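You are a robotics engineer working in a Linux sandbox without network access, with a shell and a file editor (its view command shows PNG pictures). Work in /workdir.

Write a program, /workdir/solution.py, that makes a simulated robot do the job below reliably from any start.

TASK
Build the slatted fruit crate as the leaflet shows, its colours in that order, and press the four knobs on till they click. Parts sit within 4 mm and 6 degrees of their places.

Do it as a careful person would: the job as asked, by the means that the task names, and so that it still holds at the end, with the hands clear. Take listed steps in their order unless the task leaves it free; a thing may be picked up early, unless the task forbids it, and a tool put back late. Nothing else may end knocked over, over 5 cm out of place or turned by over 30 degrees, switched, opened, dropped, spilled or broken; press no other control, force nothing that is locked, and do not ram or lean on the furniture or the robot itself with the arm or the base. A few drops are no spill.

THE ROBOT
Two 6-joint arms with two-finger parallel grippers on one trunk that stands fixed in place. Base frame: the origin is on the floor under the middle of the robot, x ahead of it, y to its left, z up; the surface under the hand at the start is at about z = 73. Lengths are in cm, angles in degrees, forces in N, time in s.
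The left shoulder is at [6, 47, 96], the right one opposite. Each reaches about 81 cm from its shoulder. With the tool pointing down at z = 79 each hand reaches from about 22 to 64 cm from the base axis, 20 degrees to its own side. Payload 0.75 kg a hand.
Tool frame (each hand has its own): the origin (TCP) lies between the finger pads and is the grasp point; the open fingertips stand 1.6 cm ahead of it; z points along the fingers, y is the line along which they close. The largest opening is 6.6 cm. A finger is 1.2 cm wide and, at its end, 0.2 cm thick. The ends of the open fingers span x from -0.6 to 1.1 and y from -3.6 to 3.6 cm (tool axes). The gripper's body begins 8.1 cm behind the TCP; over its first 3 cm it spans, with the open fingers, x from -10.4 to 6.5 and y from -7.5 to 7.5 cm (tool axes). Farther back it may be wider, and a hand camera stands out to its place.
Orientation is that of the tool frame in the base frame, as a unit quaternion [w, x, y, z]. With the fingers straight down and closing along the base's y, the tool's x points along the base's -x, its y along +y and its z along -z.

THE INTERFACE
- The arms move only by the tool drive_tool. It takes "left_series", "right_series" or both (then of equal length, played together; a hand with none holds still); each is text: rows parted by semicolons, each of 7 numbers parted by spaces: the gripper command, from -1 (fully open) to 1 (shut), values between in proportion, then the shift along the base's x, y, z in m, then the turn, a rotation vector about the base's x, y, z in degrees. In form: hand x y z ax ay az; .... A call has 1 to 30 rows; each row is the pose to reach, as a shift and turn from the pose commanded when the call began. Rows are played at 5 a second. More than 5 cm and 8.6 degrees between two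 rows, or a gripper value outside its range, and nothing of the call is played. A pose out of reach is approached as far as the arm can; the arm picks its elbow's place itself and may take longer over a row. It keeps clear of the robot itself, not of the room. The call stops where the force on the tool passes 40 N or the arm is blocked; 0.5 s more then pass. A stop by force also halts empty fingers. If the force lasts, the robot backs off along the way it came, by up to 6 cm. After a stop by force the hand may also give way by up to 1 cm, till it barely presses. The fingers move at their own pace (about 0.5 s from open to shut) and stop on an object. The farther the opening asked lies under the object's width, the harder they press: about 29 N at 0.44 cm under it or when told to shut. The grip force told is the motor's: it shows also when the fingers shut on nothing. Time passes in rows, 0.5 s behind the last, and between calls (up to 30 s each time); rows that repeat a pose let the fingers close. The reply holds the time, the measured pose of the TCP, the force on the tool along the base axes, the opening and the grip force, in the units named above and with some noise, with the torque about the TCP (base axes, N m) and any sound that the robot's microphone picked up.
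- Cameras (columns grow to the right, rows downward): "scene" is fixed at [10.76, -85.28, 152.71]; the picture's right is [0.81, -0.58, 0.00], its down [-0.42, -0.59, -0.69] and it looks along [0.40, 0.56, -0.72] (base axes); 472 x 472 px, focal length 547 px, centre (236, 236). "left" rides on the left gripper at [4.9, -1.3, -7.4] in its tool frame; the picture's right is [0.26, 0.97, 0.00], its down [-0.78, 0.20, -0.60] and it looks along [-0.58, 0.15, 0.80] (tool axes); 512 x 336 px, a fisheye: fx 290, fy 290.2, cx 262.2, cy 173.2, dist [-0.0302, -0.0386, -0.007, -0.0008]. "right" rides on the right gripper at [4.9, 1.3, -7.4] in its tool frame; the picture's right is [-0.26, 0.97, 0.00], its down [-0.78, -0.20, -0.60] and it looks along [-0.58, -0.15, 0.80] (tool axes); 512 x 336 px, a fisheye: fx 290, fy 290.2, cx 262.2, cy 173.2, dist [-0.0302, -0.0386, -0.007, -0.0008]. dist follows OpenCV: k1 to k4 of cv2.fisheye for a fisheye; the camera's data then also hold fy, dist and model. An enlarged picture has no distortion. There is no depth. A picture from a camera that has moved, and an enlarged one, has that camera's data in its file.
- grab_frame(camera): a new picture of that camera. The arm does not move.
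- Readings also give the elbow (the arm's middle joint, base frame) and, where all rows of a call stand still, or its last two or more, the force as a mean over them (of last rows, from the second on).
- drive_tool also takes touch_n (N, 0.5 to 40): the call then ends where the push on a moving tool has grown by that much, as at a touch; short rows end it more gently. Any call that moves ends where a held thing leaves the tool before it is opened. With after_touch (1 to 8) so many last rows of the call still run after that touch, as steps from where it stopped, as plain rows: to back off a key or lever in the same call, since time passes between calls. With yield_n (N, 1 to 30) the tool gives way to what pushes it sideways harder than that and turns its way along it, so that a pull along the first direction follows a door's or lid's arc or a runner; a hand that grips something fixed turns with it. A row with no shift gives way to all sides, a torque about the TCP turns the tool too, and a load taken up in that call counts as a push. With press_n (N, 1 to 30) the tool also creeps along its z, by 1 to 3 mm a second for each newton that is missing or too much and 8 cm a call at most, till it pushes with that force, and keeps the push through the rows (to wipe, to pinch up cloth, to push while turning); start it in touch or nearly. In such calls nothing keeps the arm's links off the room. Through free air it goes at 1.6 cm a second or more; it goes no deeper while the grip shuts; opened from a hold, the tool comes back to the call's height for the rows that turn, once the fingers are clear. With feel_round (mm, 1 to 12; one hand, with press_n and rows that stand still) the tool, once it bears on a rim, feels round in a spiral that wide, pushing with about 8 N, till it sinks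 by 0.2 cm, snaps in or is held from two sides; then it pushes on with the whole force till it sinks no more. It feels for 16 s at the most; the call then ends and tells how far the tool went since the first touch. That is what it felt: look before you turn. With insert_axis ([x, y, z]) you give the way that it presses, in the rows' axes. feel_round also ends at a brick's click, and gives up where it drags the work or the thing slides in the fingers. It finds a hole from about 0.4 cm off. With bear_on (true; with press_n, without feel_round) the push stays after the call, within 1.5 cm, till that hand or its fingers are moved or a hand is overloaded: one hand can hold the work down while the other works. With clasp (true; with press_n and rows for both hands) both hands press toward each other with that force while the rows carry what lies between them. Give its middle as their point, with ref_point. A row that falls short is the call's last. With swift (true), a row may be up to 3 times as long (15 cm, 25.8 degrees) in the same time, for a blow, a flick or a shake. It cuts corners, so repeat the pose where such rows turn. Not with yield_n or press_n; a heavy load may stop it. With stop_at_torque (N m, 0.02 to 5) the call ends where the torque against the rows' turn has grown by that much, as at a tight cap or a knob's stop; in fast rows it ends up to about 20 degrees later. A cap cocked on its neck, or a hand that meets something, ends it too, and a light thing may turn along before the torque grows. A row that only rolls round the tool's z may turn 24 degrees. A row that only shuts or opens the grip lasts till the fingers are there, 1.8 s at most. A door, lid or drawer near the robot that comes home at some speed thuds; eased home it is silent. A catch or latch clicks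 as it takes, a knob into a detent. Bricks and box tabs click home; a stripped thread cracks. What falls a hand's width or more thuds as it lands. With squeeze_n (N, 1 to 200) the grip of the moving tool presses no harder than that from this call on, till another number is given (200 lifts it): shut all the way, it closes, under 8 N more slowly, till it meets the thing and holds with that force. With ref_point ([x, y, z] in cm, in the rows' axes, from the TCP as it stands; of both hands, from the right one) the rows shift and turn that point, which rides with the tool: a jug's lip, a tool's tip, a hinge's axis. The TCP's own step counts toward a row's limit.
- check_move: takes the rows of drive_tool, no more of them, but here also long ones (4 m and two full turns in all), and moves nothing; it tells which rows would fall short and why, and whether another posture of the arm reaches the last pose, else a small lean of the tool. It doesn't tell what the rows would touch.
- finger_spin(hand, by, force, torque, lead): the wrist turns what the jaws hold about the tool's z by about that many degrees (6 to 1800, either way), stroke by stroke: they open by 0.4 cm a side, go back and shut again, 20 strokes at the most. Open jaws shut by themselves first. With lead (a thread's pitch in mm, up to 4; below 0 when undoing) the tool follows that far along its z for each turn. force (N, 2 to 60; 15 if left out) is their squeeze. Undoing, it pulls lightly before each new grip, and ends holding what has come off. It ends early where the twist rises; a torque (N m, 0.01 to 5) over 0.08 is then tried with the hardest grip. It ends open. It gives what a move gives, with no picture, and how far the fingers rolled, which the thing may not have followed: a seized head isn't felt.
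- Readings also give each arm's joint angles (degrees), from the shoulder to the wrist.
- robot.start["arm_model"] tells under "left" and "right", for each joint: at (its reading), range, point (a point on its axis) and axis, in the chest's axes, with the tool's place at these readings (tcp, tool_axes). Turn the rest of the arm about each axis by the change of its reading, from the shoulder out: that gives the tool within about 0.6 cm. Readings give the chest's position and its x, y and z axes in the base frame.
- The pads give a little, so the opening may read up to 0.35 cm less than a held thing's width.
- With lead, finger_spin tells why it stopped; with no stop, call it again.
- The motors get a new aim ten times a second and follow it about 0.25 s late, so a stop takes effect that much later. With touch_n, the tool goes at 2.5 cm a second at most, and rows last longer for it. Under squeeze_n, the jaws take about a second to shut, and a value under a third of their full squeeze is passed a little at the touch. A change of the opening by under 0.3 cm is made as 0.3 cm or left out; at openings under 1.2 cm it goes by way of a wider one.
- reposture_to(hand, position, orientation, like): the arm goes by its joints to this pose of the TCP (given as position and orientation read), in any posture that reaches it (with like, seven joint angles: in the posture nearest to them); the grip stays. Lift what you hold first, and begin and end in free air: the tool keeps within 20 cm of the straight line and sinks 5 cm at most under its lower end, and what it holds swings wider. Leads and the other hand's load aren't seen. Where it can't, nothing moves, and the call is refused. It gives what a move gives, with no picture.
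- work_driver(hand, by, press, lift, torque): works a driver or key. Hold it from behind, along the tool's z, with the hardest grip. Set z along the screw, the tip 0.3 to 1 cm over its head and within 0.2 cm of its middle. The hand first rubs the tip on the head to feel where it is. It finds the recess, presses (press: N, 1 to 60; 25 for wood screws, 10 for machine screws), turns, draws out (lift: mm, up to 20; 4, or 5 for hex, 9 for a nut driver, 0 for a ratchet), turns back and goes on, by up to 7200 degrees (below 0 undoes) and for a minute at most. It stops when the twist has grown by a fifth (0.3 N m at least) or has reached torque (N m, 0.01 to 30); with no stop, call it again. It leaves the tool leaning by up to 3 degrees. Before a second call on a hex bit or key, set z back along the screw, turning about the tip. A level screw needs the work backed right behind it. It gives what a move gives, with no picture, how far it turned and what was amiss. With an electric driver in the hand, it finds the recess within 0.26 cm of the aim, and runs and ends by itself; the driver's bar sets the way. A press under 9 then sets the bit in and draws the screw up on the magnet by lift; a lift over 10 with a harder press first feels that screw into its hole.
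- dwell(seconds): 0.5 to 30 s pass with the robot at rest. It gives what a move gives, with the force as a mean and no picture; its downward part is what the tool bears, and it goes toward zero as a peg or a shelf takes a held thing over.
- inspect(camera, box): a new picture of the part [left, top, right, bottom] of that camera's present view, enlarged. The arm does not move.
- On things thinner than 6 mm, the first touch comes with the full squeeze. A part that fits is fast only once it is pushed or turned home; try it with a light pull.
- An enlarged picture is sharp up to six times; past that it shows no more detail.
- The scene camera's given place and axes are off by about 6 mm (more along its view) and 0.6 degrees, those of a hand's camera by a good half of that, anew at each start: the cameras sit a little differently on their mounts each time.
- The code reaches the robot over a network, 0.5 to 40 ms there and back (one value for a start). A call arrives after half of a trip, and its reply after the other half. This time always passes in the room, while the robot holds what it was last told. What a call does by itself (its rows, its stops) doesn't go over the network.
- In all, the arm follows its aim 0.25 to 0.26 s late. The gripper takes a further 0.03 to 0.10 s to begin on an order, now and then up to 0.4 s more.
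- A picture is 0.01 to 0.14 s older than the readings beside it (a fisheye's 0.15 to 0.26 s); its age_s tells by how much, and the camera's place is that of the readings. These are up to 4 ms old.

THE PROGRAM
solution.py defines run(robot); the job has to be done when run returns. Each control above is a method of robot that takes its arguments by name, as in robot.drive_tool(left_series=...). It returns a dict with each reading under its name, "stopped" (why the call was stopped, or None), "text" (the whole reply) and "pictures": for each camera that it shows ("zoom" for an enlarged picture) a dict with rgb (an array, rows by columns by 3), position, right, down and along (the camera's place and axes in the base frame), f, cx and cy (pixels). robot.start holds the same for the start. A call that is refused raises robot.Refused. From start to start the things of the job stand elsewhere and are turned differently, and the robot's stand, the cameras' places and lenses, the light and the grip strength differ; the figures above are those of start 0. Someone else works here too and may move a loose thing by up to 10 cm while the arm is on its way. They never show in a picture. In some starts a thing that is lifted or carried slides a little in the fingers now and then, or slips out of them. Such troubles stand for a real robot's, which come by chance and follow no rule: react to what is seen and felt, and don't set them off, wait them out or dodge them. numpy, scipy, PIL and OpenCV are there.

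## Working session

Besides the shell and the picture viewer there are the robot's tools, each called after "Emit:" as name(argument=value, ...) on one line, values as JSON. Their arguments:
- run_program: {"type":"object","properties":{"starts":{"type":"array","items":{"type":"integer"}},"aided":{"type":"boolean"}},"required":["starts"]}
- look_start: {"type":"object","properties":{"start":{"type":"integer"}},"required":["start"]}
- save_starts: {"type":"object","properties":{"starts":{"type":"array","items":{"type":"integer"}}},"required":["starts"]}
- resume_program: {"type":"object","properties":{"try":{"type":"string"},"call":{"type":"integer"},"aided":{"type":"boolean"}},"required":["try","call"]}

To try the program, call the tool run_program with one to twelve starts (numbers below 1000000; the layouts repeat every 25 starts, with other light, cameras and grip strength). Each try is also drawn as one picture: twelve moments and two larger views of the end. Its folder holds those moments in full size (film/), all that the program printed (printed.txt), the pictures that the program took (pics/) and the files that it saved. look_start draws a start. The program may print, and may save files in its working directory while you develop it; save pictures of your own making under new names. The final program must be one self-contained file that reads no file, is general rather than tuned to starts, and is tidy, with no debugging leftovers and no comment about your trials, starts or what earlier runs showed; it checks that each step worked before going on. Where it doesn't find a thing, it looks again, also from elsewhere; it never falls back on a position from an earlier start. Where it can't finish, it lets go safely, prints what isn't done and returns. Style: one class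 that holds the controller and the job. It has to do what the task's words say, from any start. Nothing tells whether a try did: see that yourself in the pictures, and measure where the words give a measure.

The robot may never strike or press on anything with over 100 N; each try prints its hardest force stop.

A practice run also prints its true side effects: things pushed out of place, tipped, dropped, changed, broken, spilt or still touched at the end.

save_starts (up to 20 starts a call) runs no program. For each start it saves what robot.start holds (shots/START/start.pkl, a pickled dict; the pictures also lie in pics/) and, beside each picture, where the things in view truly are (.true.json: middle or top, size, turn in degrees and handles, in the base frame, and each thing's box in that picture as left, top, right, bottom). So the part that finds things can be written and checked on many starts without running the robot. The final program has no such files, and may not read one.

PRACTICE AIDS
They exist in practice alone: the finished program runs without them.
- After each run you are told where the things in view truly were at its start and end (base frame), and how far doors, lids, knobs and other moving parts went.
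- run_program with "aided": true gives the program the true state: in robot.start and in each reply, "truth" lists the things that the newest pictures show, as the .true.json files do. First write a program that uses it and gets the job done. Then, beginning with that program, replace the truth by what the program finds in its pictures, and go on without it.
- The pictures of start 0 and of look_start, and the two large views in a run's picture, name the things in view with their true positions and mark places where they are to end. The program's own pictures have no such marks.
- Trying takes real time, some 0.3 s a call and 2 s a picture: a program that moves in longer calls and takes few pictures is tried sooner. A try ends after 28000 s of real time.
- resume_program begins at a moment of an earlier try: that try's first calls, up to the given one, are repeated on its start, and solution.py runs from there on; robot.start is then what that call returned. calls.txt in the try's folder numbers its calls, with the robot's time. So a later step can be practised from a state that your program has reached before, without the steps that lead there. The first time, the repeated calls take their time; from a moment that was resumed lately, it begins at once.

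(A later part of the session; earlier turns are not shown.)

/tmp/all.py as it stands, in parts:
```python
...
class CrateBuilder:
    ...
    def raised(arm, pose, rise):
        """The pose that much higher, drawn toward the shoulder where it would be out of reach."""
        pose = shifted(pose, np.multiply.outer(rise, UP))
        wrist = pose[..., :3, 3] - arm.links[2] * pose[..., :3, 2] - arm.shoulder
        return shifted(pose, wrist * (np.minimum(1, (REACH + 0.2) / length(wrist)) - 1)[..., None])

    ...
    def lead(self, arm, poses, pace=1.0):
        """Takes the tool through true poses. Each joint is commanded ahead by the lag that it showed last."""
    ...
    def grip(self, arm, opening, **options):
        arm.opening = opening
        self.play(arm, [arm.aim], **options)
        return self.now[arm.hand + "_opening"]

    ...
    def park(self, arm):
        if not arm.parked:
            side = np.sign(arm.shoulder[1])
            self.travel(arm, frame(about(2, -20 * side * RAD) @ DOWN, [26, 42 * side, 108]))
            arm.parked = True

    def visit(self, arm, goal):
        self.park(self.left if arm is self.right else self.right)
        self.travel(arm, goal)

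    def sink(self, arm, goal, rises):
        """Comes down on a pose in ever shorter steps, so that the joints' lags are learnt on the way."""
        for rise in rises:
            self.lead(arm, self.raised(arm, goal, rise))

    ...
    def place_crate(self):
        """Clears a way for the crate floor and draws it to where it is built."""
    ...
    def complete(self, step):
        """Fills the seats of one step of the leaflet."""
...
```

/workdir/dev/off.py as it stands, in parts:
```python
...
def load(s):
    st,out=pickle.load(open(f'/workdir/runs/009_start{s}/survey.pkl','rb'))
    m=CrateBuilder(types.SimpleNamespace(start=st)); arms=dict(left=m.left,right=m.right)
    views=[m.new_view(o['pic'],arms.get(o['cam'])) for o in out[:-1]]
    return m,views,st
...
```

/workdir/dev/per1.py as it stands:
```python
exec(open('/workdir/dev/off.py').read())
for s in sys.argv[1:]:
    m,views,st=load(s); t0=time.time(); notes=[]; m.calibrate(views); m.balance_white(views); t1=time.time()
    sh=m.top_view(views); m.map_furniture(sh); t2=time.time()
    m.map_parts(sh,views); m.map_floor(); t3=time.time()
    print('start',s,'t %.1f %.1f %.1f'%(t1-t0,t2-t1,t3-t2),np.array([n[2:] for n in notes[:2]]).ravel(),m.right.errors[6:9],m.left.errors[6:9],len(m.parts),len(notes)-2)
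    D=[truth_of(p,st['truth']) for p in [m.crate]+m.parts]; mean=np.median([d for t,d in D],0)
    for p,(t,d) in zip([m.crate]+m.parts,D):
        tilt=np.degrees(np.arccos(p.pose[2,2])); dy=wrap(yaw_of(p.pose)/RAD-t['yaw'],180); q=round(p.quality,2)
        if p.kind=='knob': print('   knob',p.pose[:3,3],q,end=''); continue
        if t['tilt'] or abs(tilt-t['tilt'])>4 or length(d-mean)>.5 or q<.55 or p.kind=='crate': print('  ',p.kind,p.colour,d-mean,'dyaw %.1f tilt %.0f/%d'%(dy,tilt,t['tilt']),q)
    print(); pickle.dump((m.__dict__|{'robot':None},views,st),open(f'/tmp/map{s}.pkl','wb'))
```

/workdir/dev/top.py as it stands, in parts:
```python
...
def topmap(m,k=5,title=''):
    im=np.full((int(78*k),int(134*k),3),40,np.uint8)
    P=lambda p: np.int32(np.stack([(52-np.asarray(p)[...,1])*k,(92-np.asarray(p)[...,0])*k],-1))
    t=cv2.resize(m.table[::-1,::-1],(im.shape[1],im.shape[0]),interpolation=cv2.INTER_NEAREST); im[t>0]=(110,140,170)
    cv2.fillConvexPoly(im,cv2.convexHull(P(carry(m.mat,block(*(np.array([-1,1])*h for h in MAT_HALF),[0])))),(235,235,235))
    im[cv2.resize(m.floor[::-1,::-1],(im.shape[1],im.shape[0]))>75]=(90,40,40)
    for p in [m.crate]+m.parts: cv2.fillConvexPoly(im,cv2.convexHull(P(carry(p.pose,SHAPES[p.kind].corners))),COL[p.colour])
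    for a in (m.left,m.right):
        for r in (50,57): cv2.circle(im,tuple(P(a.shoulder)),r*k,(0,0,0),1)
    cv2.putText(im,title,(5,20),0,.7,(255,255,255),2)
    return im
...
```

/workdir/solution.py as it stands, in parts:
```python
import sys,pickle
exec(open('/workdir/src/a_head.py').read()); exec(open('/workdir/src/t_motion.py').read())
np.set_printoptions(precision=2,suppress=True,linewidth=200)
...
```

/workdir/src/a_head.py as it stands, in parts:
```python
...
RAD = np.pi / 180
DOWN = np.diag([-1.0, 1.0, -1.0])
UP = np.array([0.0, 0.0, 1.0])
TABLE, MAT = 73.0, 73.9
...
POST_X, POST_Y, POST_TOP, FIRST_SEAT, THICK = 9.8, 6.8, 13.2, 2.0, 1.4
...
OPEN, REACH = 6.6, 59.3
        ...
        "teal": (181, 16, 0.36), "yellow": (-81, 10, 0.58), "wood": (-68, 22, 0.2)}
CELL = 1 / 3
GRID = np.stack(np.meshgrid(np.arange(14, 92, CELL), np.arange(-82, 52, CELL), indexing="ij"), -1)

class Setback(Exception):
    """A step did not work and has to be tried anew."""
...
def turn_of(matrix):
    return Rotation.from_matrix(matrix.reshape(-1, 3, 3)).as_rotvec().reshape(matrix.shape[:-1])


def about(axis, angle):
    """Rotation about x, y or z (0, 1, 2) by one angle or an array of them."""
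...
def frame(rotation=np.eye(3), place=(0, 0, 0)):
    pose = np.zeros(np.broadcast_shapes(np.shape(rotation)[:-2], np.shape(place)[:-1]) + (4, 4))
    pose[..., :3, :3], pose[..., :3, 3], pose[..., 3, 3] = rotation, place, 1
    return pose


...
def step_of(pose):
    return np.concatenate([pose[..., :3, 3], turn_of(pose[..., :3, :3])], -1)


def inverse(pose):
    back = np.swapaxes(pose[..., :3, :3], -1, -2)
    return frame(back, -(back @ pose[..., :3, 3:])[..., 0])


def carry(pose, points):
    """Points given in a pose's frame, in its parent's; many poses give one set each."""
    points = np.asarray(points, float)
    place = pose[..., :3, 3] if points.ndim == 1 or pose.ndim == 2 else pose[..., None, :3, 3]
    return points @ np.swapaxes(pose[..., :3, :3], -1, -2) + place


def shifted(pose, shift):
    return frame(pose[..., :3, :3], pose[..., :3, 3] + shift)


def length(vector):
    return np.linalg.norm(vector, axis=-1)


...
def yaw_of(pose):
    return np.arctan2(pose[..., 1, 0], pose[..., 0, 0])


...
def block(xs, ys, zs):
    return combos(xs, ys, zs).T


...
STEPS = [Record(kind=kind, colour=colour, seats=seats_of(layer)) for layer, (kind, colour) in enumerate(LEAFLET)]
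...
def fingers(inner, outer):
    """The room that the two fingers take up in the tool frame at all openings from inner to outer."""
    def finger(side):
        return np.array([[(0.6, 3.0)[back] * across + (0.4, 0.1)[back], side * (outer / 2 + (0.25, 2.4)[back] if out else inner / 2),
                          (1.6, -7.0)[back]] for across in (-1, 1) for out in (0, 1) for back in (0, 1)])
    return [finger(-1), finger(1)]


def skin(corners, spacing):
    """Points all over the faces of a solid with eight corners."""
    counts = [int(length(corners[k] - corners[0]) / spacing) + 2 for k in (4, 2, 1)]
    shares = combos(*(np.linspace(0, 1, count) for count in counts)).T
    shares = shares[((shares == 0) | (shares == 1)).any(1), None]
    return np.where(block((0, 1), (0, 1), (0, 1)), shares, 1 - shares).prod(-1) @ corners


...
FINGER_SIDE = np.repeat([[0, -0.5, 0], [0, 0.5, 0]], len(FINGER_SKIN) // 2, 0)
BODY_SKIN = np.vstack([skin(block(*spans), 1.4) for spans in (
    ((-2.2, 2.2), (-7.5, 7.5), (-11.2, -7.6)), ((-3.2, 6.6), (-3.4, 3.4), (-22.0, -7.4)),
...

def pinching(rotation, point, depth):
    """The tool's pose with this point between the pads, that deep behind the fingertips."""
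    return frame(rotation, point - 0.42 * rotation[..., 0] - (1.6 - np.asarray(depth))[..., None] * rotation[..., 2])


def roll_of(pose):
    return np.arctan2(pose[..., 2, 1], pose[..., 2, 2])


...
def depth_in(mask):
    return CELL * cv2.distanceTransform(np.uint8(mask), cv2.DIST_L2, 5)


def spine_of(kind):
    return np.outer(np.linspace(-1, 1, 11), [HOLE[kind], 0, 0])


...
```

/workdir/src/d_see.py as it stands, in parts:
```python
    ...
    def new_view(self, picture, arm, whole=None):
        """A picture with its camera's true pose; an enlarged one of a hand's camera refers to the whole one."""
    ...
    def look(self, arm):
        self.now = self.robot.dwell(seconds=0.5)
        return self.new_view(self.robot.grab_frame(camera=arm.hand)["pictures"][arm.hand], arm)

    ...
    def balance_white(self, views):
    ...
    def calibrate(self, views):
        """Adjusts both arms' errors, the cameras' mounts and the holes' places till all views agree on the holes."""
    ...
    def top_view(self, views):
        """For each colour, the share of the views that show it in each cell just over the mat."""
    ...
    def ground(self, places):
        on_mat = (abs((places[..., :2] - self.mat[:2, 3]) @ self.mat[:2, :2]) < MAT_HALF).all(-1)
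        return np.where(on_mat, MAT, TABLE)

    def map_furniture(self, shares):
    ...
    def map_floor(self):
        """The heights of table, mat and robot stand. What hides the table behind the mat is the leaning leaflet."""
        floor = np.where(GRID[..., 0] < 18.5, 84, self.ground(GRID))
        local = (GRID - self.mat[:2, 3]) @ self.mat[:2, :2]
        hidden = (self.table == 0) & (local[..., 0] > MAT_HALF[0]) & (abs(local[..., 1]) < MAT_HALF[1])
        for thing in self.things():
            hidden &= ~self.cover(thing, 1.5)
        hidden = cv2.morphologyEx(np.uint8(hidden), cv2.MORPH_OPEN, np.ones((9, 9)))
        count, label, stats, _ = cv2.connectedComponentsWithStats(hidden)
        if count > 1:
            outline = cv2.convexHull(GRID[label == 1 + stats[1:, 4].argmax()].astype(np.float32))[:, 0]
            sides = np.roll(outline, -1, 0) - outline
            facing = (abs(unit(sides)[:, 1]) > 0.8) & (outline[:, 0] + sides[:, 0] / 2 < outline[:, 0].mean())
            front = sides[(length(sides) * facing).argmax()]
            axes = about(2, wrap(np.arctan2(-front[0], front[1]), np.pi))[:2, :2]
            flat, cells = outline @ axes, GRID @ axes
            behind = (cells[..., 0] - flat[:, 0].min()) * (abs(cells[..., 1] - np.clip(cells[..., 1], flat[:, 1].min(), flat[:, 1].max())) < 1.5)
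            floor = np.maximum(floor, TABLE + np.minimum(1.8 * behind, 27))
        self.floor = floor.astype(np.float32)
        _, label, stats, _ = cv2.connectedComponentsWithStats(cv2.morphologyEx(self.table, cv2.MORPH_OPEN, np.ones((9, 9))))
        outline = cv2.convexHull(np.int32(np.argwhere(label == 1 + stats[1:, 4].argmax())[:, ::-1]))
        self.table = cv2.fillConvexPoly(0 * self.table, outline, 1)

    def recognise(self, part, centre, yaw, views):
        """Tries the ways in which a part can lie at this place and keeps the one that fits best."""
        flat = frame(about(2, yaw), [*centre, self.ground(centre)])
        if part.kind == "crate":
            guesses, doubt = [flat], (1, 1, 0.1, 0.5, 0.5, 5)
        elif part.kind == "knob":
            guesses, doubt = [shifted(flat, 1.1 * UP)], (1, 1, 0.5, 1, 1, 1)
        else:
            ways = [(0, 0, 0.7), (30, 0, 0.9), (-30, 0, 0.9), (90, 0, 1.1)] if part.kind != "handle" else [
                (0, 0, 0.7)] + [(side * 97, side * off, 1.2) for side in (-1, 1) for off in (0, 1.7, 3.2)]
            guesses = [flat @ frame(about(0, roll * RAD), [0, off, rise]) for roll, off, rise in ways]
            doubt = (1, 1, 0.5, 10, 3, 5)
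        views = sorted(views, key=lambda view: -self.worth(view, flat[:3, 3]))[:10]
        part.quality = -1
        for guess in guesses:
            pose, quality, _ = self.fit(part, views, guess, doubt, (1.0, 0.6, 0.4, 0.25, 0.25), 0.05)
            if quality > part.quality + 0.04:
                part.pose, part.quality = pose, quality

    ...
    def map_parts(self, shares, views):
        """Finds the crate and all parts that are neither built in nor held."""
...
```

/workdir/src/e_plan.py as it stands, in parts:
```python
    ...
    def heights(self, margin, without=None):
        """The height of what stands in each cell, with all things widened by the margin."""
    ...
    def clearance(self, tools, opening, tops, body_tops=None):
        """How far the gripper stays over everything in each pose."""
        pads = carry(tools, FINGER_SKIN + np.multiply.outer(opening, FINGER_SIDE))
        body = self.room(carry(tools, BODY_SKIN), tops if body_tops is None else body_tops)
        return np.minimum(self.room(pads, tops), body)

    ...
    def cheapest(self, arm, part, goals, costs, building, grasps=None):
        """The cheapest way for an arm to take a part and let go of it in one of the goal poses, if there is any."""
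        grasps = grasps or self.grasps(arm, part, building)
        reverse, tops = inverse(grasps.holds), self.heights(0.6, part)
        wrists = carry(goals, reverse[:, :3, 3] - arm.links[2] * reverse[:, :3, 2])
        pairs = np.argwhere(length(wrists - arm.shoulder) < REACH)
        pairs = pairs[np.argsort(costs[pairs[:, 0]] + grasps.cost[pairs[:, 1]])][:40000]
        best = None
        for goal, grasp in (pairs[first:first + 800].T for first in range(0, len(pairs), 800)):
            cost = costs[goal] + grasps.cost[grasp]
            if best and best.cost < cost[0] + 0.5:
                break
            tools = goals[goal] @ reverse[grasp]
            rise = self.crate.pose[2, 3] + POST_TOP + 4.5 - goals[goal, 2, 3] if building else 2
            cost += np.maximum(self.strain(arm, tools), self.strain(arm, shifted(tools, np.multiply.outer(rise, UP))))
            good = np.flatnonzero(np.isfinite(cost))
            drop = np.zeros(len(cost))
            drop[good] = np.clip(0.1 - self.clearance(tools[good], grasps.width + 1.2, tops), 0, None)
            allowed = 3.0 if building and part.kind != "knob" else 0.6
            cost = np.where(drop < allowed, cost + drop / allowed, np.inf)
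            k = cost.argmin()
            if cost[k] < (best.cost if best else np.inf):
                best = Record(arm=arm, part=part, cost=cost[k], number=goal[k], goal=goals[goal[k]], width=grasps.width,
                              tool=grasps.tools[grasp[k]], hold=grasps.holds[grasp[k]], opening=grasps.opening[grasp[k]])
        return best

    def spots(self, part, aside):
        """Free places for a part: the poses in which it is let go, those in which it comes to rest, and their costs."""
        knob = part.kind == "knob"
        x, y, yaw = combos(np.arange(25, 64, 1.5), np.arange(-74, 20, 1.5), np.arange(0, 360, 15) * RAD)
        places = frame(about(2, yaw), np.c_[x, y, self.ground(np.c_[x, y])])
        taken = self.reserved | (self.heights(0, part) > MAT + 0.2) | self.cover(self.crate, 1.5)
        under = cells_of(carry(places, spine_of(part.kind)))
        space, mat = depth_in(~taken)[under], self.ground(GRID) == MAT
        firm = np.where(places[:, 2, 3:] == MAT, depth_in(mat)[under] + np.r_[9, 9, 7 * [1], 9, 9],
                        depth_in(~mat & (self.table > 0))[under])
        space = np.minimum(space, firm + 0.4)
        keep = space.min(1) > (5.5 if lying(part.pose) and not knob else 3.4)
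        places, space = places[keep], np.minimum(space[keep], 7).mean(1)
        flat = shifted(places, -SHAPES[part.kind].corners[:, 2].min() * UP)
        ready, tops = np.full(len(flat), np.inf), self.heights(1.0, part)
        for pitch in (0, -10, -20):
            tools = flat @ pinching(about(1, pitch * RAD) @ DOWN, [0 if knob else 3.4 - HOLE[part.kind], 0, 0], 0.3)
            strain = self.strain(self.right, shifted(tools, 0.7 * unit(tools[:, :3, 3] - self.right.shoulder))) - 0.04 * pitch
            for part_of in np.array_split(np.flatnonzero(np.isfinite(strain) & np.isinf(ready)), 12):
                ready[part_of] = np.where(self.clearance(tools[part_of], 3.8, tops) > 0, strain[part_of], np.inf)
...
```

View /tmp/m.png

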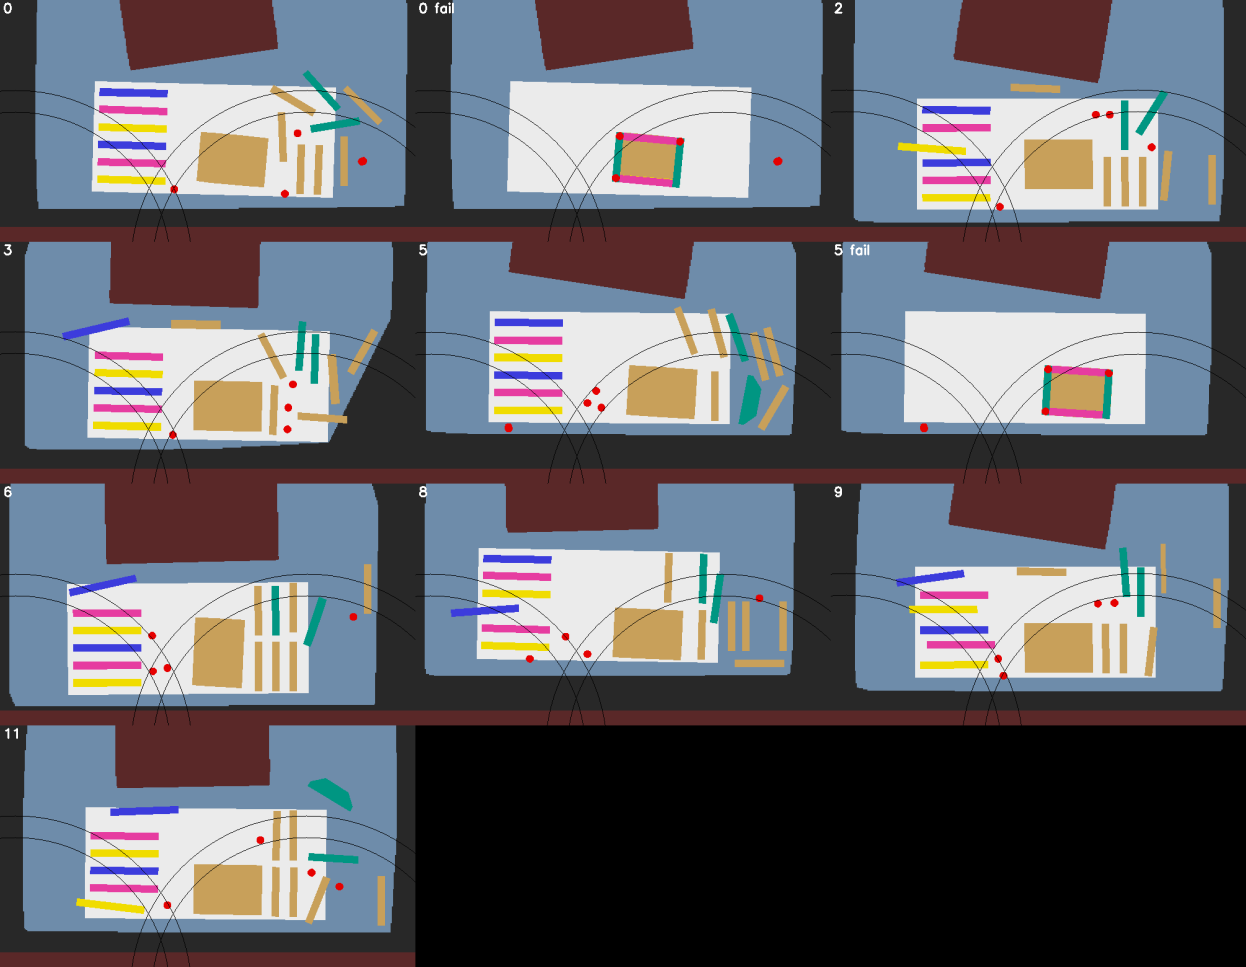

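```bash
cd /workdir; python - <<'EOF'
p='src/d_see.py'; s=open(p).read()
a=s.index('        outline = cv2.convexHull(np.int32(np.argwhere(label'); b=s.index('    def recognise')
s=s[:a]+'''        low, high = np.percentile(GRID[label == 1 + stats[1:, 4].argmax()], [0.5, 99.5], axis=0)
        self.table = ((GRID > low + 1.5) & (GRID < high - 1.5)).all(-1)

'''+s[b:]
open(p,'w').write(s)
p='src/a_head.py'; s=open(p).read()
a=s.index('BODY_SKIN ='); b=s.index('def pinching')
s=s[:a]+'''BODY = np.array([block((-2.2, 2.2), (-7.5, 7.5), (-11.2, -7.6)), block((-3.2, 6.6), (-3.4, 3.4), (-22.0, -7.4)),
                 block((-10.6, -3.2), (-2.6, 2.6), (-15.0, -7.6))])
BODY_SKIN = np.vstack([skin(corners, 1.4) for corners in BODY])


'''+s[b:]
open(p,'w').write(s)
p='src/e_plan.py'; s=open(p).read()
s=s.replace('''        pairs = np.argwhere(length(wrists - arm.shoulder) < REACH)
''','''        lowest = np.min([carry(goals, carry(reverse, corner))[..., 2] for corner in BODY[:, 1::2].reshape(-1, 3)], 0)
        pairs = np.argwhere((length(wrists - arm.shoulder) < REACH) & (lowest > self.ground(goals[:, None, :3, 3]) - 0.5))
''')
old=s[s.index('        firm = np.where(places'):s.index('        keep = space.min(1)')]
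s=s.replace(old,'''        firm = np.where(places[:, 2, 3:] == MAT, depth_in(mat)[under] + np.r_[9, 9, 7 * [1], 9, 9], depth_in(~mat)[under])
        space = np.minimum(space, firm + 0.4) * (depth_in(self.table)[under] > 3)
''')
open(p,'w').write(s)
EOF
cat > src/f_hand.py <<'EOF'
    # Surveying

    def tour(self, stride):
        """Pictures of the whole table from the scene camera and from every so many of the hands' viewpoints."""
        self.park(self.left)
        self.park(self.right)
        views = [self.new_view(self.robot.inspect(camera="scene", box=[x, y, x + 157, y + 157])["pictures"]["zoom"], None)
                 for x in (0, 157, 314) for y in (0, 157, 314)]
        for arm in (self.right, self.left):
            arm.opening = OPEN
            for x, y, z, yaw, pitch, roll in VIEWPOINTS[arm.hand][::stride]:
                self.visit(arm, frame(about(2, yaw * RAD) @ about(1, pitch * RAD) @ about(0, roll * RAD) @ DOWN, [x, y, z]))
                views.append(self.look(arm))
        return views

    def survey(self):
        views = self.tour(1)
        self.calibrate(views)
        self.balance_white(views)
        shares = self.top_view(views)
        self.map_furniture(shares)
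        self.map_parts(shares, views)
        self.map_floor()

    def confirm(self, part, views, doubt=(0.5, 0.5, 0.1, 2, 0.5, 3)):
        """Corrects the pose of a part that should be near where it is expected."""
        pose, quality, count = self.fit(part, views, part.pose, doubt, (0.9, 0.6, 0.35, 0.2, 0.15))
        if quality < 0.4 or count < 6:
            raise Setback(f"the {part.colour} {part.kind} part is not where it should be")
        part.pose = pose
        for other in self.parts if part is self.crate else []:
            if other.state == "built":
                other.pose = pose @ other.seat

    def check_hold(self, arm, views):
        """Measures how the held part sits in the fingers."""
        part = arm.load
        part.pose = views[0].tool @ arm.hold
        self.confirm(part, views, (0.2, 0.2, 0.2, 2, 2, 2) if part.kind == "knob" else (0.4, 0.3, 0.3, 5, 5, 3))
        arm.hold = inverse(views[0].tool) @ part.pose

    # Handling

    def pick(self, plan):
        arm, part = plan.arm, plan.part
        arm.opening, grasp = plan.opening, inverse(part.pose) @ plan.tool
        self.visit(arm, self.raised(arm, plan.tool, 5.5))
        self.confirm(part, [self.look(arm)])
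        tool = part.pose @ grasp
        self.sink(arm, shifted(tool, (plan.tool[2, 3] - tool[2, 3]) * UP), (3.2, 1.8, 0.6, 0.15, 0))
        if abs(self.grip(arm, 0) - plan.width) > 0.6:
            raise Setback(f"the fingers missed the {part.colour} {part.kind} part")
        arm.load, arm.hold, part.state = part, plan.hold, "held"
        self.lead(arm, self.raised(arm, self.tool(arm), np.array([1.5, 4])), 0.5)
        self.check_hold(arm, [self.look(arm)])

    def release(self, arm, state):
        part, arm.load = arm.load, None
        part.state = state
        self.grip(arm, self.now[arm.hand + "_opening"] + 1.4)

    def put(self, arm, goal, rest):
        part, tool = arm.load, goal @ inverse(arm.hold)
        tool = shifted(tool, max(0.1, 0.1 - self.clearance(tool, 3.4, self.heights(0))) * UP)
        self.visit(arm, self.raised(arm, tool, 3.5))
        self.sink(arm, tool, (1.5, 0.5, 0.1))
        self.release(arm, "loose")
        part.pose = rest
        tool = self.tool(arm)
        if abs(roll_of(goal) - roll_of(rest)) > 0.1:
            tool = shifted(tool, tool[:3, 2] * [-4, -4, 0] + 0.3 * UP)
            self.lead(arm, tool, 0.4)
        self.lead(arm, self.raised(arm, tool, np.array([2.5, 5.5])))
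        self.confirm(part, [self.look(arm)], (0.7, 0.7, 0.1, 2, 0.5, 4))

    def move(self, plan):
        self.pick(plan)
        self.put(plan.arm, plan.goal, plan.rest)

    def pull(self, pull):
        """Slides the crate floor along a path, holding one of its beams lightly."""
        arm = self.right
        arm.opening = 4.2
        self.visit(arm, self.raised(arm, self.crate.pose @ pull.grip, 6))
        self.confirm(self.crate, [self.look(arm)], (0.5, 0.5, 0.05, 0.2, 0.2, 3))
        self.sink(arm, self.crate.pose @ pull.grip, (3.2, 1.8, 0.6, 0.15, 0))
        if abs(self.grip(arm, 0, squeeze_n=9) - 2.4) > 0.7:
            raise Setback("the fingers missed the crate floor")
        for start, end in zip(pull.path, pull.path[1:]):
            self.lead(arm, end @ pull.grip, 0.4)
        self.crate.pose = pull.path[-1]
        self.grip(arm, 4.2, squeeze_n=200)
        self.lead(arm, self.raised(arm, self.tool(arm), np.array([3, 6, 9, 12])))
        self.confirm(self.crate, [self.look(arm)], (1, 1, 0.05, 0.2, 0.2, 5))

    def sight(self, arm):
        """Measures the held part and the crate in one picture."""
        view = self.look(arm)
        self.check_hold(arm, [view])
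        self.confirm(self.crate, [view], (0.3, 0.3, 0.08, 0.25, 0.25, 1.5))

    def miss(self, arm, seat):
        """Where the held part's holes are, measured from their seat, in the base's axes."""
        holes = spine_of(arm.load.kind)[::10]
        return carry(self.tool(arm) @ arm.hold, holes) - carry(self.crate.pose @ seat, holes)

    def aim_at(self, arm, seat, rise):
        return shifted(self.crate.pose @ seat, rise * UP) @ inverse(arm.hold)

    def align(self, arm, seat, tips):
        """Brings the held part's holes just over the posts' tips."""
        for rise in (1.6, 1.1, 0.8, 0.6, 0.45, 0.35, 0.3, 0.25):
            self.lead(arm, self.aim_at(arm, seat, tips + rise))
            if rise < 0.7 and length(self.miss(arm, seat)[:, :2]).max() < 0.09:
                break

    def thread(self, arm, seat):
        part, tips = arm.load, POST_TOP + THICK / 2 - seat[2, 3]
        self.visit(arm, self.aim_at(arm, seat, tips + 4))
        self.lead(arm, self.aim_at(arm, seat, tips + 2.5))
        self.sight(arm)
        self.align(arm, seat, tips)
        for rise in (-0.2, -0.7, -1.3, -2.0):
            self.lead(arm, self.aim_at(arm, seat, tips + rise))
        self.sight(arm)
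        miss = self.miss(arm, seat)
        if miss[:, 2].max() > tips - 1 or length(miss[:, :2]).max() > 0.5:
            raise Setback("the slat did not go onto the posts")
        lowest = max(0.15, 0.1 - self.clearance(self.aim_at(arm, seat, 0), 3.6, self.heights(0.6)))
        for rise in np.linspace(tips - 2, lowest, int((tips - 2 - lowest) / 1.5) + 2)[1:]:
            self.lead(arm, self.aim_at(arm, seat, rise))
        self.release(arm, "loose")
        part.pose = self.crate.pose @ seat
        self.lead(arm, self.raised(arm, self.tool(arm), np.linspace(0, tips - lowest + 3, 5)[1:]))
        view = self.look(arm)
        self.confirm(self.crate, [view], (0.3, 0.3, 0.08, 0.25, 0.25, 1.5))
        part.pose = self.crate.pose @ seat
        self.confirm(part, [view], (0.05, 0.05, 0.5, 1, 3, 0.3))
        part.state, part.seat = "built", seat

    def build_in(self, plan, seat):
        self.pick(plan)
        self.thread(plan.arm, seat)

EOF
python - <<'EOF'
p='/workdir/src/a_head.py'; s=open(p).read()
s=s.replace('''CELL = 1 / 3
''','''# Where the hands look from: x, y, z, then yaw, pitch and roll in degrees.
VIEWPOINTS = {
    "right": [(30, -30, 102, 0, 10, 0), (28, -10, 102, 0, 0, 0), (42, -12, 99, 15, -12, 0), (40, -22, 98, 85, 0, 0),
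              (45, -18, 97, 165, 0, 0), (48, -42, 99, 140, 0, 0), (42, -60, 98, 75, 0, -15), (44, -52, 99, 0, -10, 0),
              (30, -52, 100, 0, 10, 0), (44, -30, 95, 0, 0, 18), (42, -34, 98, -85, 0, 0), (38, -10, 98, -85, -15, 0),
              (32, -28, 93, -20, 0, -18), (46, -38, 93, -130, 0, 0)],
    "left": [(28, 14, 102, 0, 5, 0), (40, 12, 98, -15, -12, 0), (42, 30, 98, -85, 0, 0), (47, 20, 97, -165, 0, 0),
             (38, 8, 98, 85, -15, 0), (42, 24, 95, 0, 0, 18), (32, 18, 93, 10, 0, -18), (36, 14, 99, -80, -15, 0),
             (45, 28, 94, 130, 0, 0)]}
CELL = 1 / 3
''')
open(p,'w').write(s)
EOF
cat > dev/hook.py <<'EOF'

# ---- dev instrumentation (never part of the final program)
import pickle, time, traceback, os
np.set_printoptions(precision=2, suppress=True, linewidth=200)
LOG = open('log.txt', 'w'); FITS = []; CALLS = [0]
def log(*w): print(*w, file=LOG, flush=True)
class Counting:
    def __init__(s, r): s.r = r; s.start = r.start; s.Refused = r.Refused
    def __getattr__(s, n):
        f = getattr(s.r, n)
        def g(**k):
            CALLS[0] += 1; r = f(**k)
            if n == 'drive_tool' or n == 'dwell':
                ex = {a: b for a, b in r.items() if a not in s.start and a not in ('pictures', 'truth', 'text') and b and 'joints allow' not in a}
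                if ex: log('   !reply', ex)
            return r
        return g
def state(m): return pickle.dumps({k: v for k, v in m.__dict__.items() if k not in ('robot', 'now')})
def wrap_method(name, before=None, after=None):
    f = getattr(CrateBuilder, name)
    def g(m, *a, **k):
        if before: before(m, *a, **k)
        r = f(m, *a, **k)
        if after: after(m, r, *a, **k)
        return r
    setattr(CrateBuilder, name, g)
_fit = CrateBuilder.fit
def fit(m, part, views, pose, doubt, reaches, *a):
    r = _fit(m, part, views, pose, doubt, reaches, *a)
    if len(views) <= 4:
        d = step_of(inverse(pose) @ r[0]) / [1, 1, 1, RAD, RAD, RAD]
        things = [Record(**{k: v for k, v in t.__dict__.items()}) for t in m.things()]
        me = [i for i, t in enumerate(m.things()) if t is part]
        FITS.append(dict(things=things, me=me[0] if me else None, kind=part.kind, colour=part.colour, views=views, pose=pose, doubt=doubt, reaches=reaches, out=r, balance=m.balance))
        log(f'   fit#{len(FITS)-1} {part.kind} {part.state} q {r[1]:.2f} n {r[2]} d', d)
    return r
CrateBuilder.fit = fit
def T(m): return f"[{CALLS[0]} t{m.now['time']:.0f}]"
def b_pick(m, pl):
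    t = pl.tool; log(T(m), 'pick', pl.arm.hand, pl.part.kind, pl.part.colour, pl.part.pose[:3, 3], 'roll %.0f z' % (roll_of(pl.part.pose) / RAD), t[:3, 2], 'off %.1f cost %.1f' % (inverse(pl.hold)[0, 3], pl.cost))
wrap_method('pick', b_pick)
wrap_method('put', lambda m, arm, goal, *a: log(T(m), 'put', goal[:3, 3], 'yaw %.0f roll %.0f' % (yaw_of(goal) / RAD, roll_of(goal) / RAD)))
wrap_method('pull', lambda m, p: log(T(m), 'pull', p.path[0][:2, 3], p.path[-1][:2, 3], '%.0f %.0f' % (yaw_of(p.path[0]) / RAD, yaw_of(p.path[-1]) / RAD), p.grip[:3, 3], p.grip[:3, 2]))
wrap_method('thread', lambda m, arm, seat: log(T(m), 'thread', seat[:3, 3]))
wrap_method('grip', None, lambda m, r, arm, o, **k: log('   grip', round(o, 1), r, m.now[arm.hand + '_finger_force']))
def a_lead(m, r, arm, poses, *a):
    g = np.reshape(poses, (-1, 4, 4))[-1]; t = m.tool(arm)
    log('     lead z %.2f err' % g[2, 3], t[:3, 3] - g[:3, 3], turn_of(t[:3, :3] @ g[:3, :3].T) / RAD, 'lag', arm.lag / RAD, 'F', np.array(m.now[arm.hand + '_ft_force']))
wrap_method('lead', None, a_lead)
wrap_method('miss', None, lambda m, r, *a: log('   miss', r.ravel()))
def a_survey(m, r):
    log(T(m), 'survey', len(m.parts), 'mat', m.mat[:2, 3], 'crate', m.crate.pose[:2, 3], 'minq %.2f' % min(p.quality for p in m.parts))
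wrap_method('survey', None, a_survey)
def b_cal(m, views): pickle.dump((state(m), views, m.robot.start), open('views%d.pkl' % CALLS[0], 'wb'))
wrap_method('calibrate', b_cal)
def checkpoint(m, *a): open('state%d.pkl' % CALLS[0], 'wb').write(state(m))
wrap_method('complete', checkpoint); wrap_method('place_crate', checkpoint)
def run(robot):
    robot = Counting(robot); t0 = time.time()
    if RESUME:
        m = CrateBuilder.__new__(CrateBuilder); m.__dict__ = pickle.load(open(RESUME, 'rb')); m.robot, m.now = robot, robot.start
        CALLS[0] = int(RESUME.split('state')[-1][:-4])
    else: m = CrateBuilder(robot)
    try: main(m)
    except Exception as e:
        log(traceback.format_exc(limit=-3)); print('FAILED', T(m), repr(e))
    print('built', sum(p.state == 'built' for p in m.parts), T(m), 'real %.0f' % (time.time() - t0))
    open('last.pkl', 'wb').write(state(m)); pickle.dump(FITS, open('fits.pkl', 'wb'))
EOF
cat > dev/build.sh <<'EOF'
#!/bin/bash
# usage: build.sh [main.py [state.pkl]]   (no argument: the final program)
cd /workdir; cat src/[a-p]_*.py > solution.py
if [ -n "$1" ]; then echo "RESUME = '$2'" >> solution.py; cat dev/hook.py $1 >> solution.py; fi
python -m py_compile solution.py && wc -l solution.py
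EOF
chmod +x dev/build.sh; cat > dev/m1.py <<'EOF'
def main(m):
    m.survey(); m.place_crate()
    for step in STEPS[:2]: m.complete(step)
EOF
dev/build.sh dev/m1.py; export OMP_NUM_THREADS=1; (python dev/per1.py 0 2 3 5 & python dev/per1.py 6 8 9 11; wait) | grep -c start; python dev/dry.py 0 2 3 5 6 8 9 11 | grep -v pull
```

```text
1280 solution.py
8
start 0Traceback (most recent call last):
  File "/workdir/dev/dry.py", line 22, in <module>
    m.place_crate(); ims.append(topmap(m,title=s))
                                ~~~~~~^^^^^^^^^^^
  File "<string>", line 6, in topmap
cv2.error: OpenCV(4.12.0) :-1: error: (-5:Bad argument) in function 'resize'
> Overload resolution failed:
>  - src data type = bool is not supported
>  - Expected Ptr<cv::UMat> for argument 'src'
```

Emit:
run_program(starts=[2,9])

```text
start 2: the program ran to its end; ended at 245 s after 211 calls; force stops 0; side effects: crate slat1a is still touched; picture: runs/011_start2/film.png
truly, at the start (base frame, cm): crate floor middle [46.7, -15.0, 80.5], turned -90.0 degrees; short slat middle [33.3, -31.8, 74.6], turned 0.0 degrees; short slat middle [33.3, -37.4, 74.6], turned 0.0 degrees; long blue slat middle [56.2, 11.3, 74.6], turned -90.0 degrees; long blue slat middle [39.4, 11.2, 74.6], turned -90.0 degrees; short slat middle [33.3, -43.0, 74.6], turned 0.0 degrees; short slat middle [33.3, -48.6, 74.6], turned 0.0 degrees; long yellow slat middle [43.8, 19.1, 74.6], turned -94.0 degrees; long yellow slat middle [28.2, 11.2, 74.6], turned -90.0 degrees; short slat middle [35.1, -56.2, 73.7], turned -5.0 degrees; short slat middle [63.2, -14.2, 73.7], turned 88.0 degrees; long pink slat middle [50.6, 11.2, 74.6], turned -90.0 degrees; long pink slat middle [33.8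, 11.2, 74.6], turned -90.0 degrees; handle slat middle [51.3, -42.9, 76.3], turned 0.0 degrees; handle slat middle [55.2, -51.5, 76.3], turned 148.0 degrees; crate knob middle [36.1, -25.2, 75.0], turned 162.0 degrees
truly, at the end (base frame, cm): crate floor middle [38.7, -20.8, 80.5], turned -90.0 degrees; short slat middle [38.8, -30.8, 86.9], turned 2.0 degrees; short slat middle [33.3, -37.4, 74.6], turned 0.0 degrees; long blue slat middle [56.2, 11.3, 74.6], turned -90.0 degrees; long blue slat middle [39.4, 11.2, 74.6], turned -90.0 degrees; short slat middle [33.3, -43.0, 74.6], turned 0.0 degrees; short slat middle [33.3, -48.6, 74.6], turned 0.0 degrees; long yellow slat middle [43.8, 19.1, 74.6], turned -94.0 degrees; long yellow slat middle [28.2, 11.2, 74.6], turned -90.0 degrees; short slat middle [35.1, -56.2, 73.7], turned -5.0 degrees; short slat middle [63.2, -14.2, 73.7], turned 88.0 degrees; long pink slat middle [50.6, 11.3, 74.6], turned -90.0 degrees; long pink slat middle [33.8, 11.2, 74.6], turned -90.0 degrees; handle slat middle [51.3, -42.9, 76.3], turned 0.0 degrees; handle slat middle [55.2, -51.5, 76.3], turned 148.0 degrees; crate knob middle [32.5, -60.6, 74.1], turned 72.0 degrees
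FAILED [211 t245] Setback('the wood short part is not where it should be')
built 0 [211 t245] real 227

start 9: the program ran to its end; ended at 142 s after 112 calls; force stops 0; side effects: crate slat6b is still touched; picture: runs/011_start9/film.png
truly, at the start (base frame, cm): crate floor middle [52.2, -13.6, 80.5], turned -89.0 degrees; short slat middle [39.7, -28.6, 74.6], turned 6.0 degrees; short slat middle [38.9, -36.1, 74.6], turned 1.0 degrees; long blue slat middle [61.1, 20.3, 74.6], turned -82.0 degrees; long blue slat middle [44.6, 12.6, 74.6], turned -89.0 degrees; short slat middle [39.0, -41.7, 74.6], turned 1.0 degrees; short slat middle [38.1, -50.5, 74.6], turned 174.0 degrees; long yellow slat middle [51.1, 16.1, 74.6], turned -89.0 degrees; long yellow slat middle [33.4, 12.4, 74.6], turned -89.0 degrees; short slat middle [63.3, -15.3, 74.6], turned 89.0 degrees; short slat middle [64.6, -54.2, 74.1], turned 2.0 degrees; long pink slat middle [55.8, 12.7, 74.6], turned -89.0 degrees; long pink slat middle [40.2, 6.7, 74.6], turned 94.0 degrees; handle slat middle [63.2, -41.9, 76.3], turned 5.0 degrees; handle slat middle [57.0, -47.1, 76.3], turned 1.0 degrees; crate knob middle [39.8, -15.2, 75.0], turned 53.0 degrees
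truly, at the end (base frame, cm): crate floor middle [52.2, -13.6, 80.5], turned -89.0 degrees; short slat middle [41.3, -56.9, 73.7], turned -1.0 degrees; short slat middle [38.9, -36.1, 74.6], turned 1.0 degrees; long blue slat middle [61.1, 20.3, 74.6], turned -82.0 degrees; long blue slat middle [44.6, 12.6, 74.6], turned -89.0 degrees; short slat middle [39.0, -41.7, 74.6], turned 1.0 degrees; short slat middle [38.1, -50.5, 74.6], turned 174.0 degrees; long yellow slat middle [51.1, 16.1, 74.6], turned -89.0 degrees; long yellow slat middle [33.4, 12.4, 74.6], turned -89.0 degrees; short slat middle [63.3, -15.3, 74.6], turned 89.0 degrees; short slat middle [64.6, -54.2, 74.1], turned 2.0 degrees; long pink slat middle [55.8, 12.7, 74.6], turned -89.0 degrees; long pink slat middle [38.5, 12.5, 74.6], turned 97.0 degrees; handle slat middle [63.2, -41.9, 76.3], turned 5.0 degrees; handle slat middle [57.0, -47.1, 76.3], turned 1.0 degrees; crate knob middle [39.8, -15.2, 75.0], turned 53.0 degrees
FAILED [112 t142] Setback('the fingers missed the pink long part')
built 0 [112 t142] real 123
```

```bash
cd /workdir; sed -i 's/m.table\[::-1,::-1\]/np.uint8(m.table[::-1,::-1])/' dev/top.py; grep -v lead runs/011_start2/log.txt | cut -c1-130 | head -48; echo; tail -42 runs/011_start2/log.txt | cut -c1-150; echo; tail -16 runs/011_start9/log.txt| cut -c1-150
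```

```text
   !reply {'left_mean force': [5.57, -2.43, 4.82], 'right_mean force': [-8.25, -5.79, -3.53]}
   !reply {'left_mean force': [4.73, -2.03, 3.81], 'right_mean force': [-6.58, -12.21, -3.5]}
   !reply {'left_mean force': [4.42, -1.66, 3.05], 'right_mean force': [-10.14, -10.24, -3.39]}
   !reply {'left_mean force': [3.67, -1.28, 2.24], 'right_mean force': [10.5, 8.45, -0.13]}
   !reply {'left_mean force': [2.44, -1.36, 1.17], 'right_mean force': [-11.52, -9.21, -4.01]}
   !reply {'left_mean force': [2.25, -1.45, 0.97], 'right_mean force': [13.63, 1.63, 2.46]}
   !reply {'left_mean force': [2.2, -0.92, 0.76], 'right_mean force': [11.04, -3.51, 1.84]}
   !reply {'left_mean force': [1.74, -0.93, 0.7], 'right_mean force': [-10.65, 1.0, -4.18]}
   !reply {'left_mean force': [1.73, -0.87, 0.46], 'right_mean force': [10.86, -1.09, 1.38]}
   !reply {'left_mean force': [1.68, -1.0, 0.29], 'right_mean force': [-10.99, -3.99, -0.94]}
   !reply {'left_mean force': [1.56, -0.68, 0.05], 'right_mean force': [-0.53, -0.49, -7.14]}
   !reply {'left_mean force': [1.28, -0.53, 0.31], 'right_mean force': [-12.52, -17.45, -5.85]}
   !reply {'left_mean force': [1.03, -0.52, 0.48], 'right_mean force': [9.47, 8.87, 0.15]}
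   !reply {'left_mean force': [1.25, -0.63, 0.2], 'right_mean force': [-11.78, -1.81, -1.32]}
   !reply {'left_mean force': [-5.4, 9.25, -2.69], 'right_mean force': [7.86, 1.51, 3.56]}
   !reply {'left_mean force': [-9.01, 9.46, -2.39], 'right_mean force': [7.03, 1.25, 2.83]}
   !reply {'left_mean force': [9.88, -5.3, -0.42], 'right_mean force': [6.02, 0.72, 2.76]}
   !reply {'left_mean force': [-8.97, 6.64, -1.84], 'right_mean force': [5.87, 0.74, 2.36]}
   !reply {'left_mean force': [-12.44, 18.46, -6.49], 'right_mean force': [4.38, 0.57, 1.24]}
   !reply {'left_mean force': [11.29, -10.29, 1.24], 'right_mean force': [3.59, 0.47, 0.6]}
   !reply {'left_mean force': [8.25, -7.98, 0.41], 'right_mean force': [3.61, 0.41, 0.42]}
   !reply {'left_mean force': [-8.39, 8.76, -3.84], 'right_mean force': [3.17, 0.52, 0.39]}
   !reply {'left_mean force': [-6.01, 2.5, -0.42], 'right_mean force': [2.32, 0.56, 0.18]}
[82 t91] survey 18 mat [ 42.33 -15.  ] crate [ 46.94 -14.99] minq 0.71
[82 t91] pick right short wood [ 33.42 -31.82  74.6 ] roll -0 z [ 0.  0. -1.] off 0.4 cost 3.5
   !reply {'left_mean force': [6.84, -1.99, 3.53], 'right_mean force': [2.94, 0.78, 5.28]}
   fit#0 short loose q 0.98 n 53 d [ 0.15  0.07 -0.01  0.29  0.12 -0.01]
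   !reply {'left_mean force': [5.35, -1.63, 2.08], 'right_mean force': [3.63, 1.27, 16.39]}
   grip 0 2.1 33.2
   !reply {'left_mean force': [4.67, -1.6, 1.62], 'right_mean force': [-0.95, -0.09, -8.71]}
   fit#1 short held q 0.94 n 12 d [ 0.   -0.   -0.1  -1.69  0.2  -0.17]
[95 t120] put [ 56.5 -59.   73.7] yaw -15 roll 0
   !reply {'left_mean force': [3.82, -1.29, 0.6], 'right_mean force': [5.77, -1.22, 0.22]}
   grip 3.5 3.47 0.1
   !reply {'left_mean force': [3.18, -1.21, 0.8], 'right_mean force': [-3.2, 0.63, -6.48]}
   fit#2 short loose q 0.98 n 60 d [-0.16  0.05 -0.02  0.39  0.1   0.11]
[103 t129] pick right knob red [ 45.96 -34.01  74.92] roll -0 z [ 0.  0. -1.] off 0.4 cost 2.7
   !reply {'left_mean force': [3.07, -0.73, 0.7], 'right_mean force': [3.1, 0.64, 4.67]}
   fit#3 knob loose q 0.93 n 26 d [ 0.03 -0.03 -0.11  0.11 -0.   -0.01]
   !reply {'left_mean force': [2.31, -0.75, 0.2], 'right_mean force': [-9.61, -3.38, 4.29]}
   grip 0 2.02 32.8
   !reply {'left_mean force': [2.6, -0.56, 0.45], 'right_mean force': [-1.76, -0.86, -7.42]}
   fit#4 knob held q 0.80 n 12 d [ 0.21 -0.07  0.14  0.68 -0.44  0.06]
[115 t139] put [ 46.  -51.5  75. ] yaw -120 roll 0
   !reply {'left_mean force': [1.92, -0.7, -0.03], 'right_mean force': [2.21, -0.37, -0.12]}
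   grip 3.4 3.42 0.0
   !reply {'left_mean force': [1.79, -0.15, 0.16], 'right_mean force': [-2.53, -0.35, -7.67]}
   fit#5 knob loose q 0.93 n 26 d [-0.1   0.03 -0.12 -0.21  0.01 -0.42]

[185 t221] pick right short wood [ 56.36 -58.91  73.68] roll 0 z [ 0.  0. -1.] off -3.0 cost 1.0
     lead z 80.25 err [0.41 0.08 1.07] [ 0.05 -1.8   0.75] lag [ 0.16  0.96 -0.31 -0.47 -0.65  0.89] F [ 3.  -0.5  4.5]
   !reply {'left_mean force': [0.43, -0.15, 0.18], 'right_mean force': [3.31, -0.94, 4.48]}
   fit#14 short loose q 0.94 n 80 d [-0.08 -0.03  0.03 -2.9  -0.19 -0.09]
     lead z 77.95 err [0.04 0.22 0.01] [ 0.39 -0.22  0.05] lag [ 0.42  1.07 -0.49 -0.99 -0.43  1.15] F [ 4.1 -1.2  3.6]
     lead z 76.55 err [-0.04 -0.07 -0.11] [-0.39 -0.02 -0.17] lag [ 0.01  1.02 -1.07 -0.51 -0.13  0.6 ] F [-2.4  0.8  3.7]
     lead z 75.35 err [-0.09 -0.01 -0.05] [-0.13  0.17 -0.17] lag [-0.02  1.   -1.16 -0.07 -0.17  0.03] F [-5.6  0.8  4.1]
     lead z 74.90 err [-0.13  0.05  0.03] [0.12 0.28 0.63] lag [-0.02  1.1  -1.3  -0.16 -0.39  0.74] F [-9.3  3.4  7.3]
     lead z 74.75 err [-0.08  0.04  0.16] [0.22 0.14 0.4 ] lag [ 0.04  1.34 -1.4  -0.65 -0.69  1.6 ] F [-19.6   4.7  12.1]
   !reply {'left_mean force': [0.25, 0.0, 0.0], 'right_mean force': [-15.14, 4.48, 9.3]}
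   grip 0 2.1 32.6
     lead z 78.91 err [-0.25 -0.08 -1.25] [-0.01  0.91 -0.96] lag [ 0.11 -1.82 -1.26 -0.15  0.18  0.3 ] F [-3.1  0.7 -6.8]
   !reply {'left_mean force': [0.51, -0.37, -0.1], 'right_mean force': [-1.78, 0.16, -7.14]}
   fit#15 short held q 0.70 n 28 d [ 0.05 -0.02  0.01 -0.23 -0.41 -0.86]
[197 t233] thread [-9.8  0.   2.7]
     lead z 92.93 err [0.69 0.34 1.19] [ 0.49 -1.25  0.07] lag [ 0.4  -1.39  1.1   0.03 -0.87  0.47] F [10.2  6.  -1.5]
     lead z 91.43 err [-0.29  0.09  0.26] [ 0.15 -0.23  0.09] lag [ 0.06  0.97  0.69  0.01 -1.35 -0.02] F [2.1 0.  5.6]
   !reply {'left_mean force': [0.36, -0.1, 0.19], 'right_mean force': [2.47, 0.55, 5.07]}
   fit#16 short held q 0.79 n 9 d [-0.02 -0.07 -0.03 -0.33 -3.89 -2.28]
   fit#17 crate loose q 0.73 n 217 d [ 0.01 -0.02  0.03  0.01 -0.03 -0.11]
     lead z 90.79 err [-0.37 -0.26 -0.4 ] [ 0.06  0.25 -0.13] lag [-0.07  1.21 -0.93 -0.19 -0.17  0.21] F [-9.9 -4.7 -1.7]
     lead z 90.29 err [0.05 0.03 0.02] [-0.27  0.13  0.23] lag [ 0.16  0.99 -0.6  -0.21 -0.92  0.44] F [-9.5 -4.7 -0.7]
     lead z 89.99 err [0.31 0.19 0.2 ] [ 0.21 -0.66 -0.02] lag [-0.28  0.99  0.27  0.14 -0.7   0.26] F [3.1 0.7 3.9]
     lead z 89.79 err [ 0.   -0.04  0.04] [-0.05  0.13 -0.12] lag [-0.22  0.97  0.37  0.13 -0.92 -0.03] F [2.5 1.  4.2]
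   miss [-0.   -0.03 11.85 -0.   -0.06 11.82]
     lead z 88.99 err [-0.04 -0.02  0.  ] [ 0.19 -0.09 -0.12] lag [ 0.2   1.14  0.14 -0.04 -0.7   0.02] F [3.2 0.2 5.3]
     lead z 88.49 err [-0.04 -0.01  0.15] [0.09 0.02 0.11] lag [ 0.22  1.37  0.16 -0.36 -0.94  0.2 ] F [-0.6 -1.4  9.2]
     lead z 87.89 err [0.07 0.   0.51] [ 0.1  -0.21  0.12] lag [ 0.26  1.97  0.52 -0.32 -1.66  0.53] F [ 1.4  0.1 23. ]
     lead z 87.19 err [0.22 0.03 0.36] [ 0.34 -0.77 -0.12] lag [ 0.35  2.54  0.6  -0.03 -1.47  0.49] F [ 0.5 -2.5 23.9]
   !reply {'left_mean force': [0.31, -0.31, -0.45], 'right_mean force': [0.98, -2.53, 21.1]}
   fit#18 short held q 0.04 n 12 d [ 0.02 -0.01  0.    0.03  0.11  0.12]
Traceback (most recent call last):
  File "solution.py", line 1118, in sight
    self.check_hold(arm, [view])
    ~~~~~~~~~~~~~~~^^^^^^^^^^^^^
  File "solution.py", line 1058, in check_hold
    self.confirm(part, views, (0.2, 0.2, 0.2, 2, 2, 2) if part.kind == "knob" else (0.4, 0.3, 0.3, 5, 5, 3))
    ~~~~~~~~~~~~^^^^^^^^^^^^^^^^^^^^^^^^^^^^^^^^^^^^^^^^^^^^^^^^^^^^^^^^^^^^^^^^^^^^^^^^^^^^^^^^^^^^^^^^^^^^
  File "solution.py", line 1048, in confirm
    raise Setback(f"the {part.colour} {part.kind} part is not where it should be")
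<run_path>.Setback: the wood short part is not where it should be


     lead z 78.08 err [ 0.01  0.04 -0.04] [ 0.16 -0.16  0.11] lag [ 0.61  0.31  0.44 -1.02 -1.28  1.24] F [3.1 2.3 3.8]
     lead z 76.88 err [-0.07  0.05  0.59] [-0.09  0.08  0.07] lag [ 0.54  0.87  0.19 -0.8  -2.09  0.93] F [-10.9 -14.5   8.5]
     lead z 76.43 err [0.18 0.4  1.01] [ 1.23 -0.31 -0.39] lag [ 0.2   1.68  0.69 -1.32 -1.78  0.83] F [ 0.9  1.5 13.5]
     lead z 76.28 err [0.22 0.43 1.13] [ 1.33 -0.54 -0.43] lag [ 0.18  2.67  0.64 -1.91 -0.87  0.62] F [ 4.5  7.  20.7]
   !reply {'left_mean force': [2.55, -0.95, 0.39], 'right_mean force': [1.51, 5.27, 17.2]}
   grip 0 0.0 25.7
Traceback (most recent call last):
  File "solution.py", line 1096, in move
    self.pick(plan)
    ~~~~~~~~~^^^^^^
  File "solution.py", line 1232, in g
    r = f(m, *a, **k)
  File "solution.py", line 1071, in pick
    raise Setback(f"the fingers missed the {part.colour} {part.kind} part")
<run_path>.Setback: the fingers missed the pink long part
```

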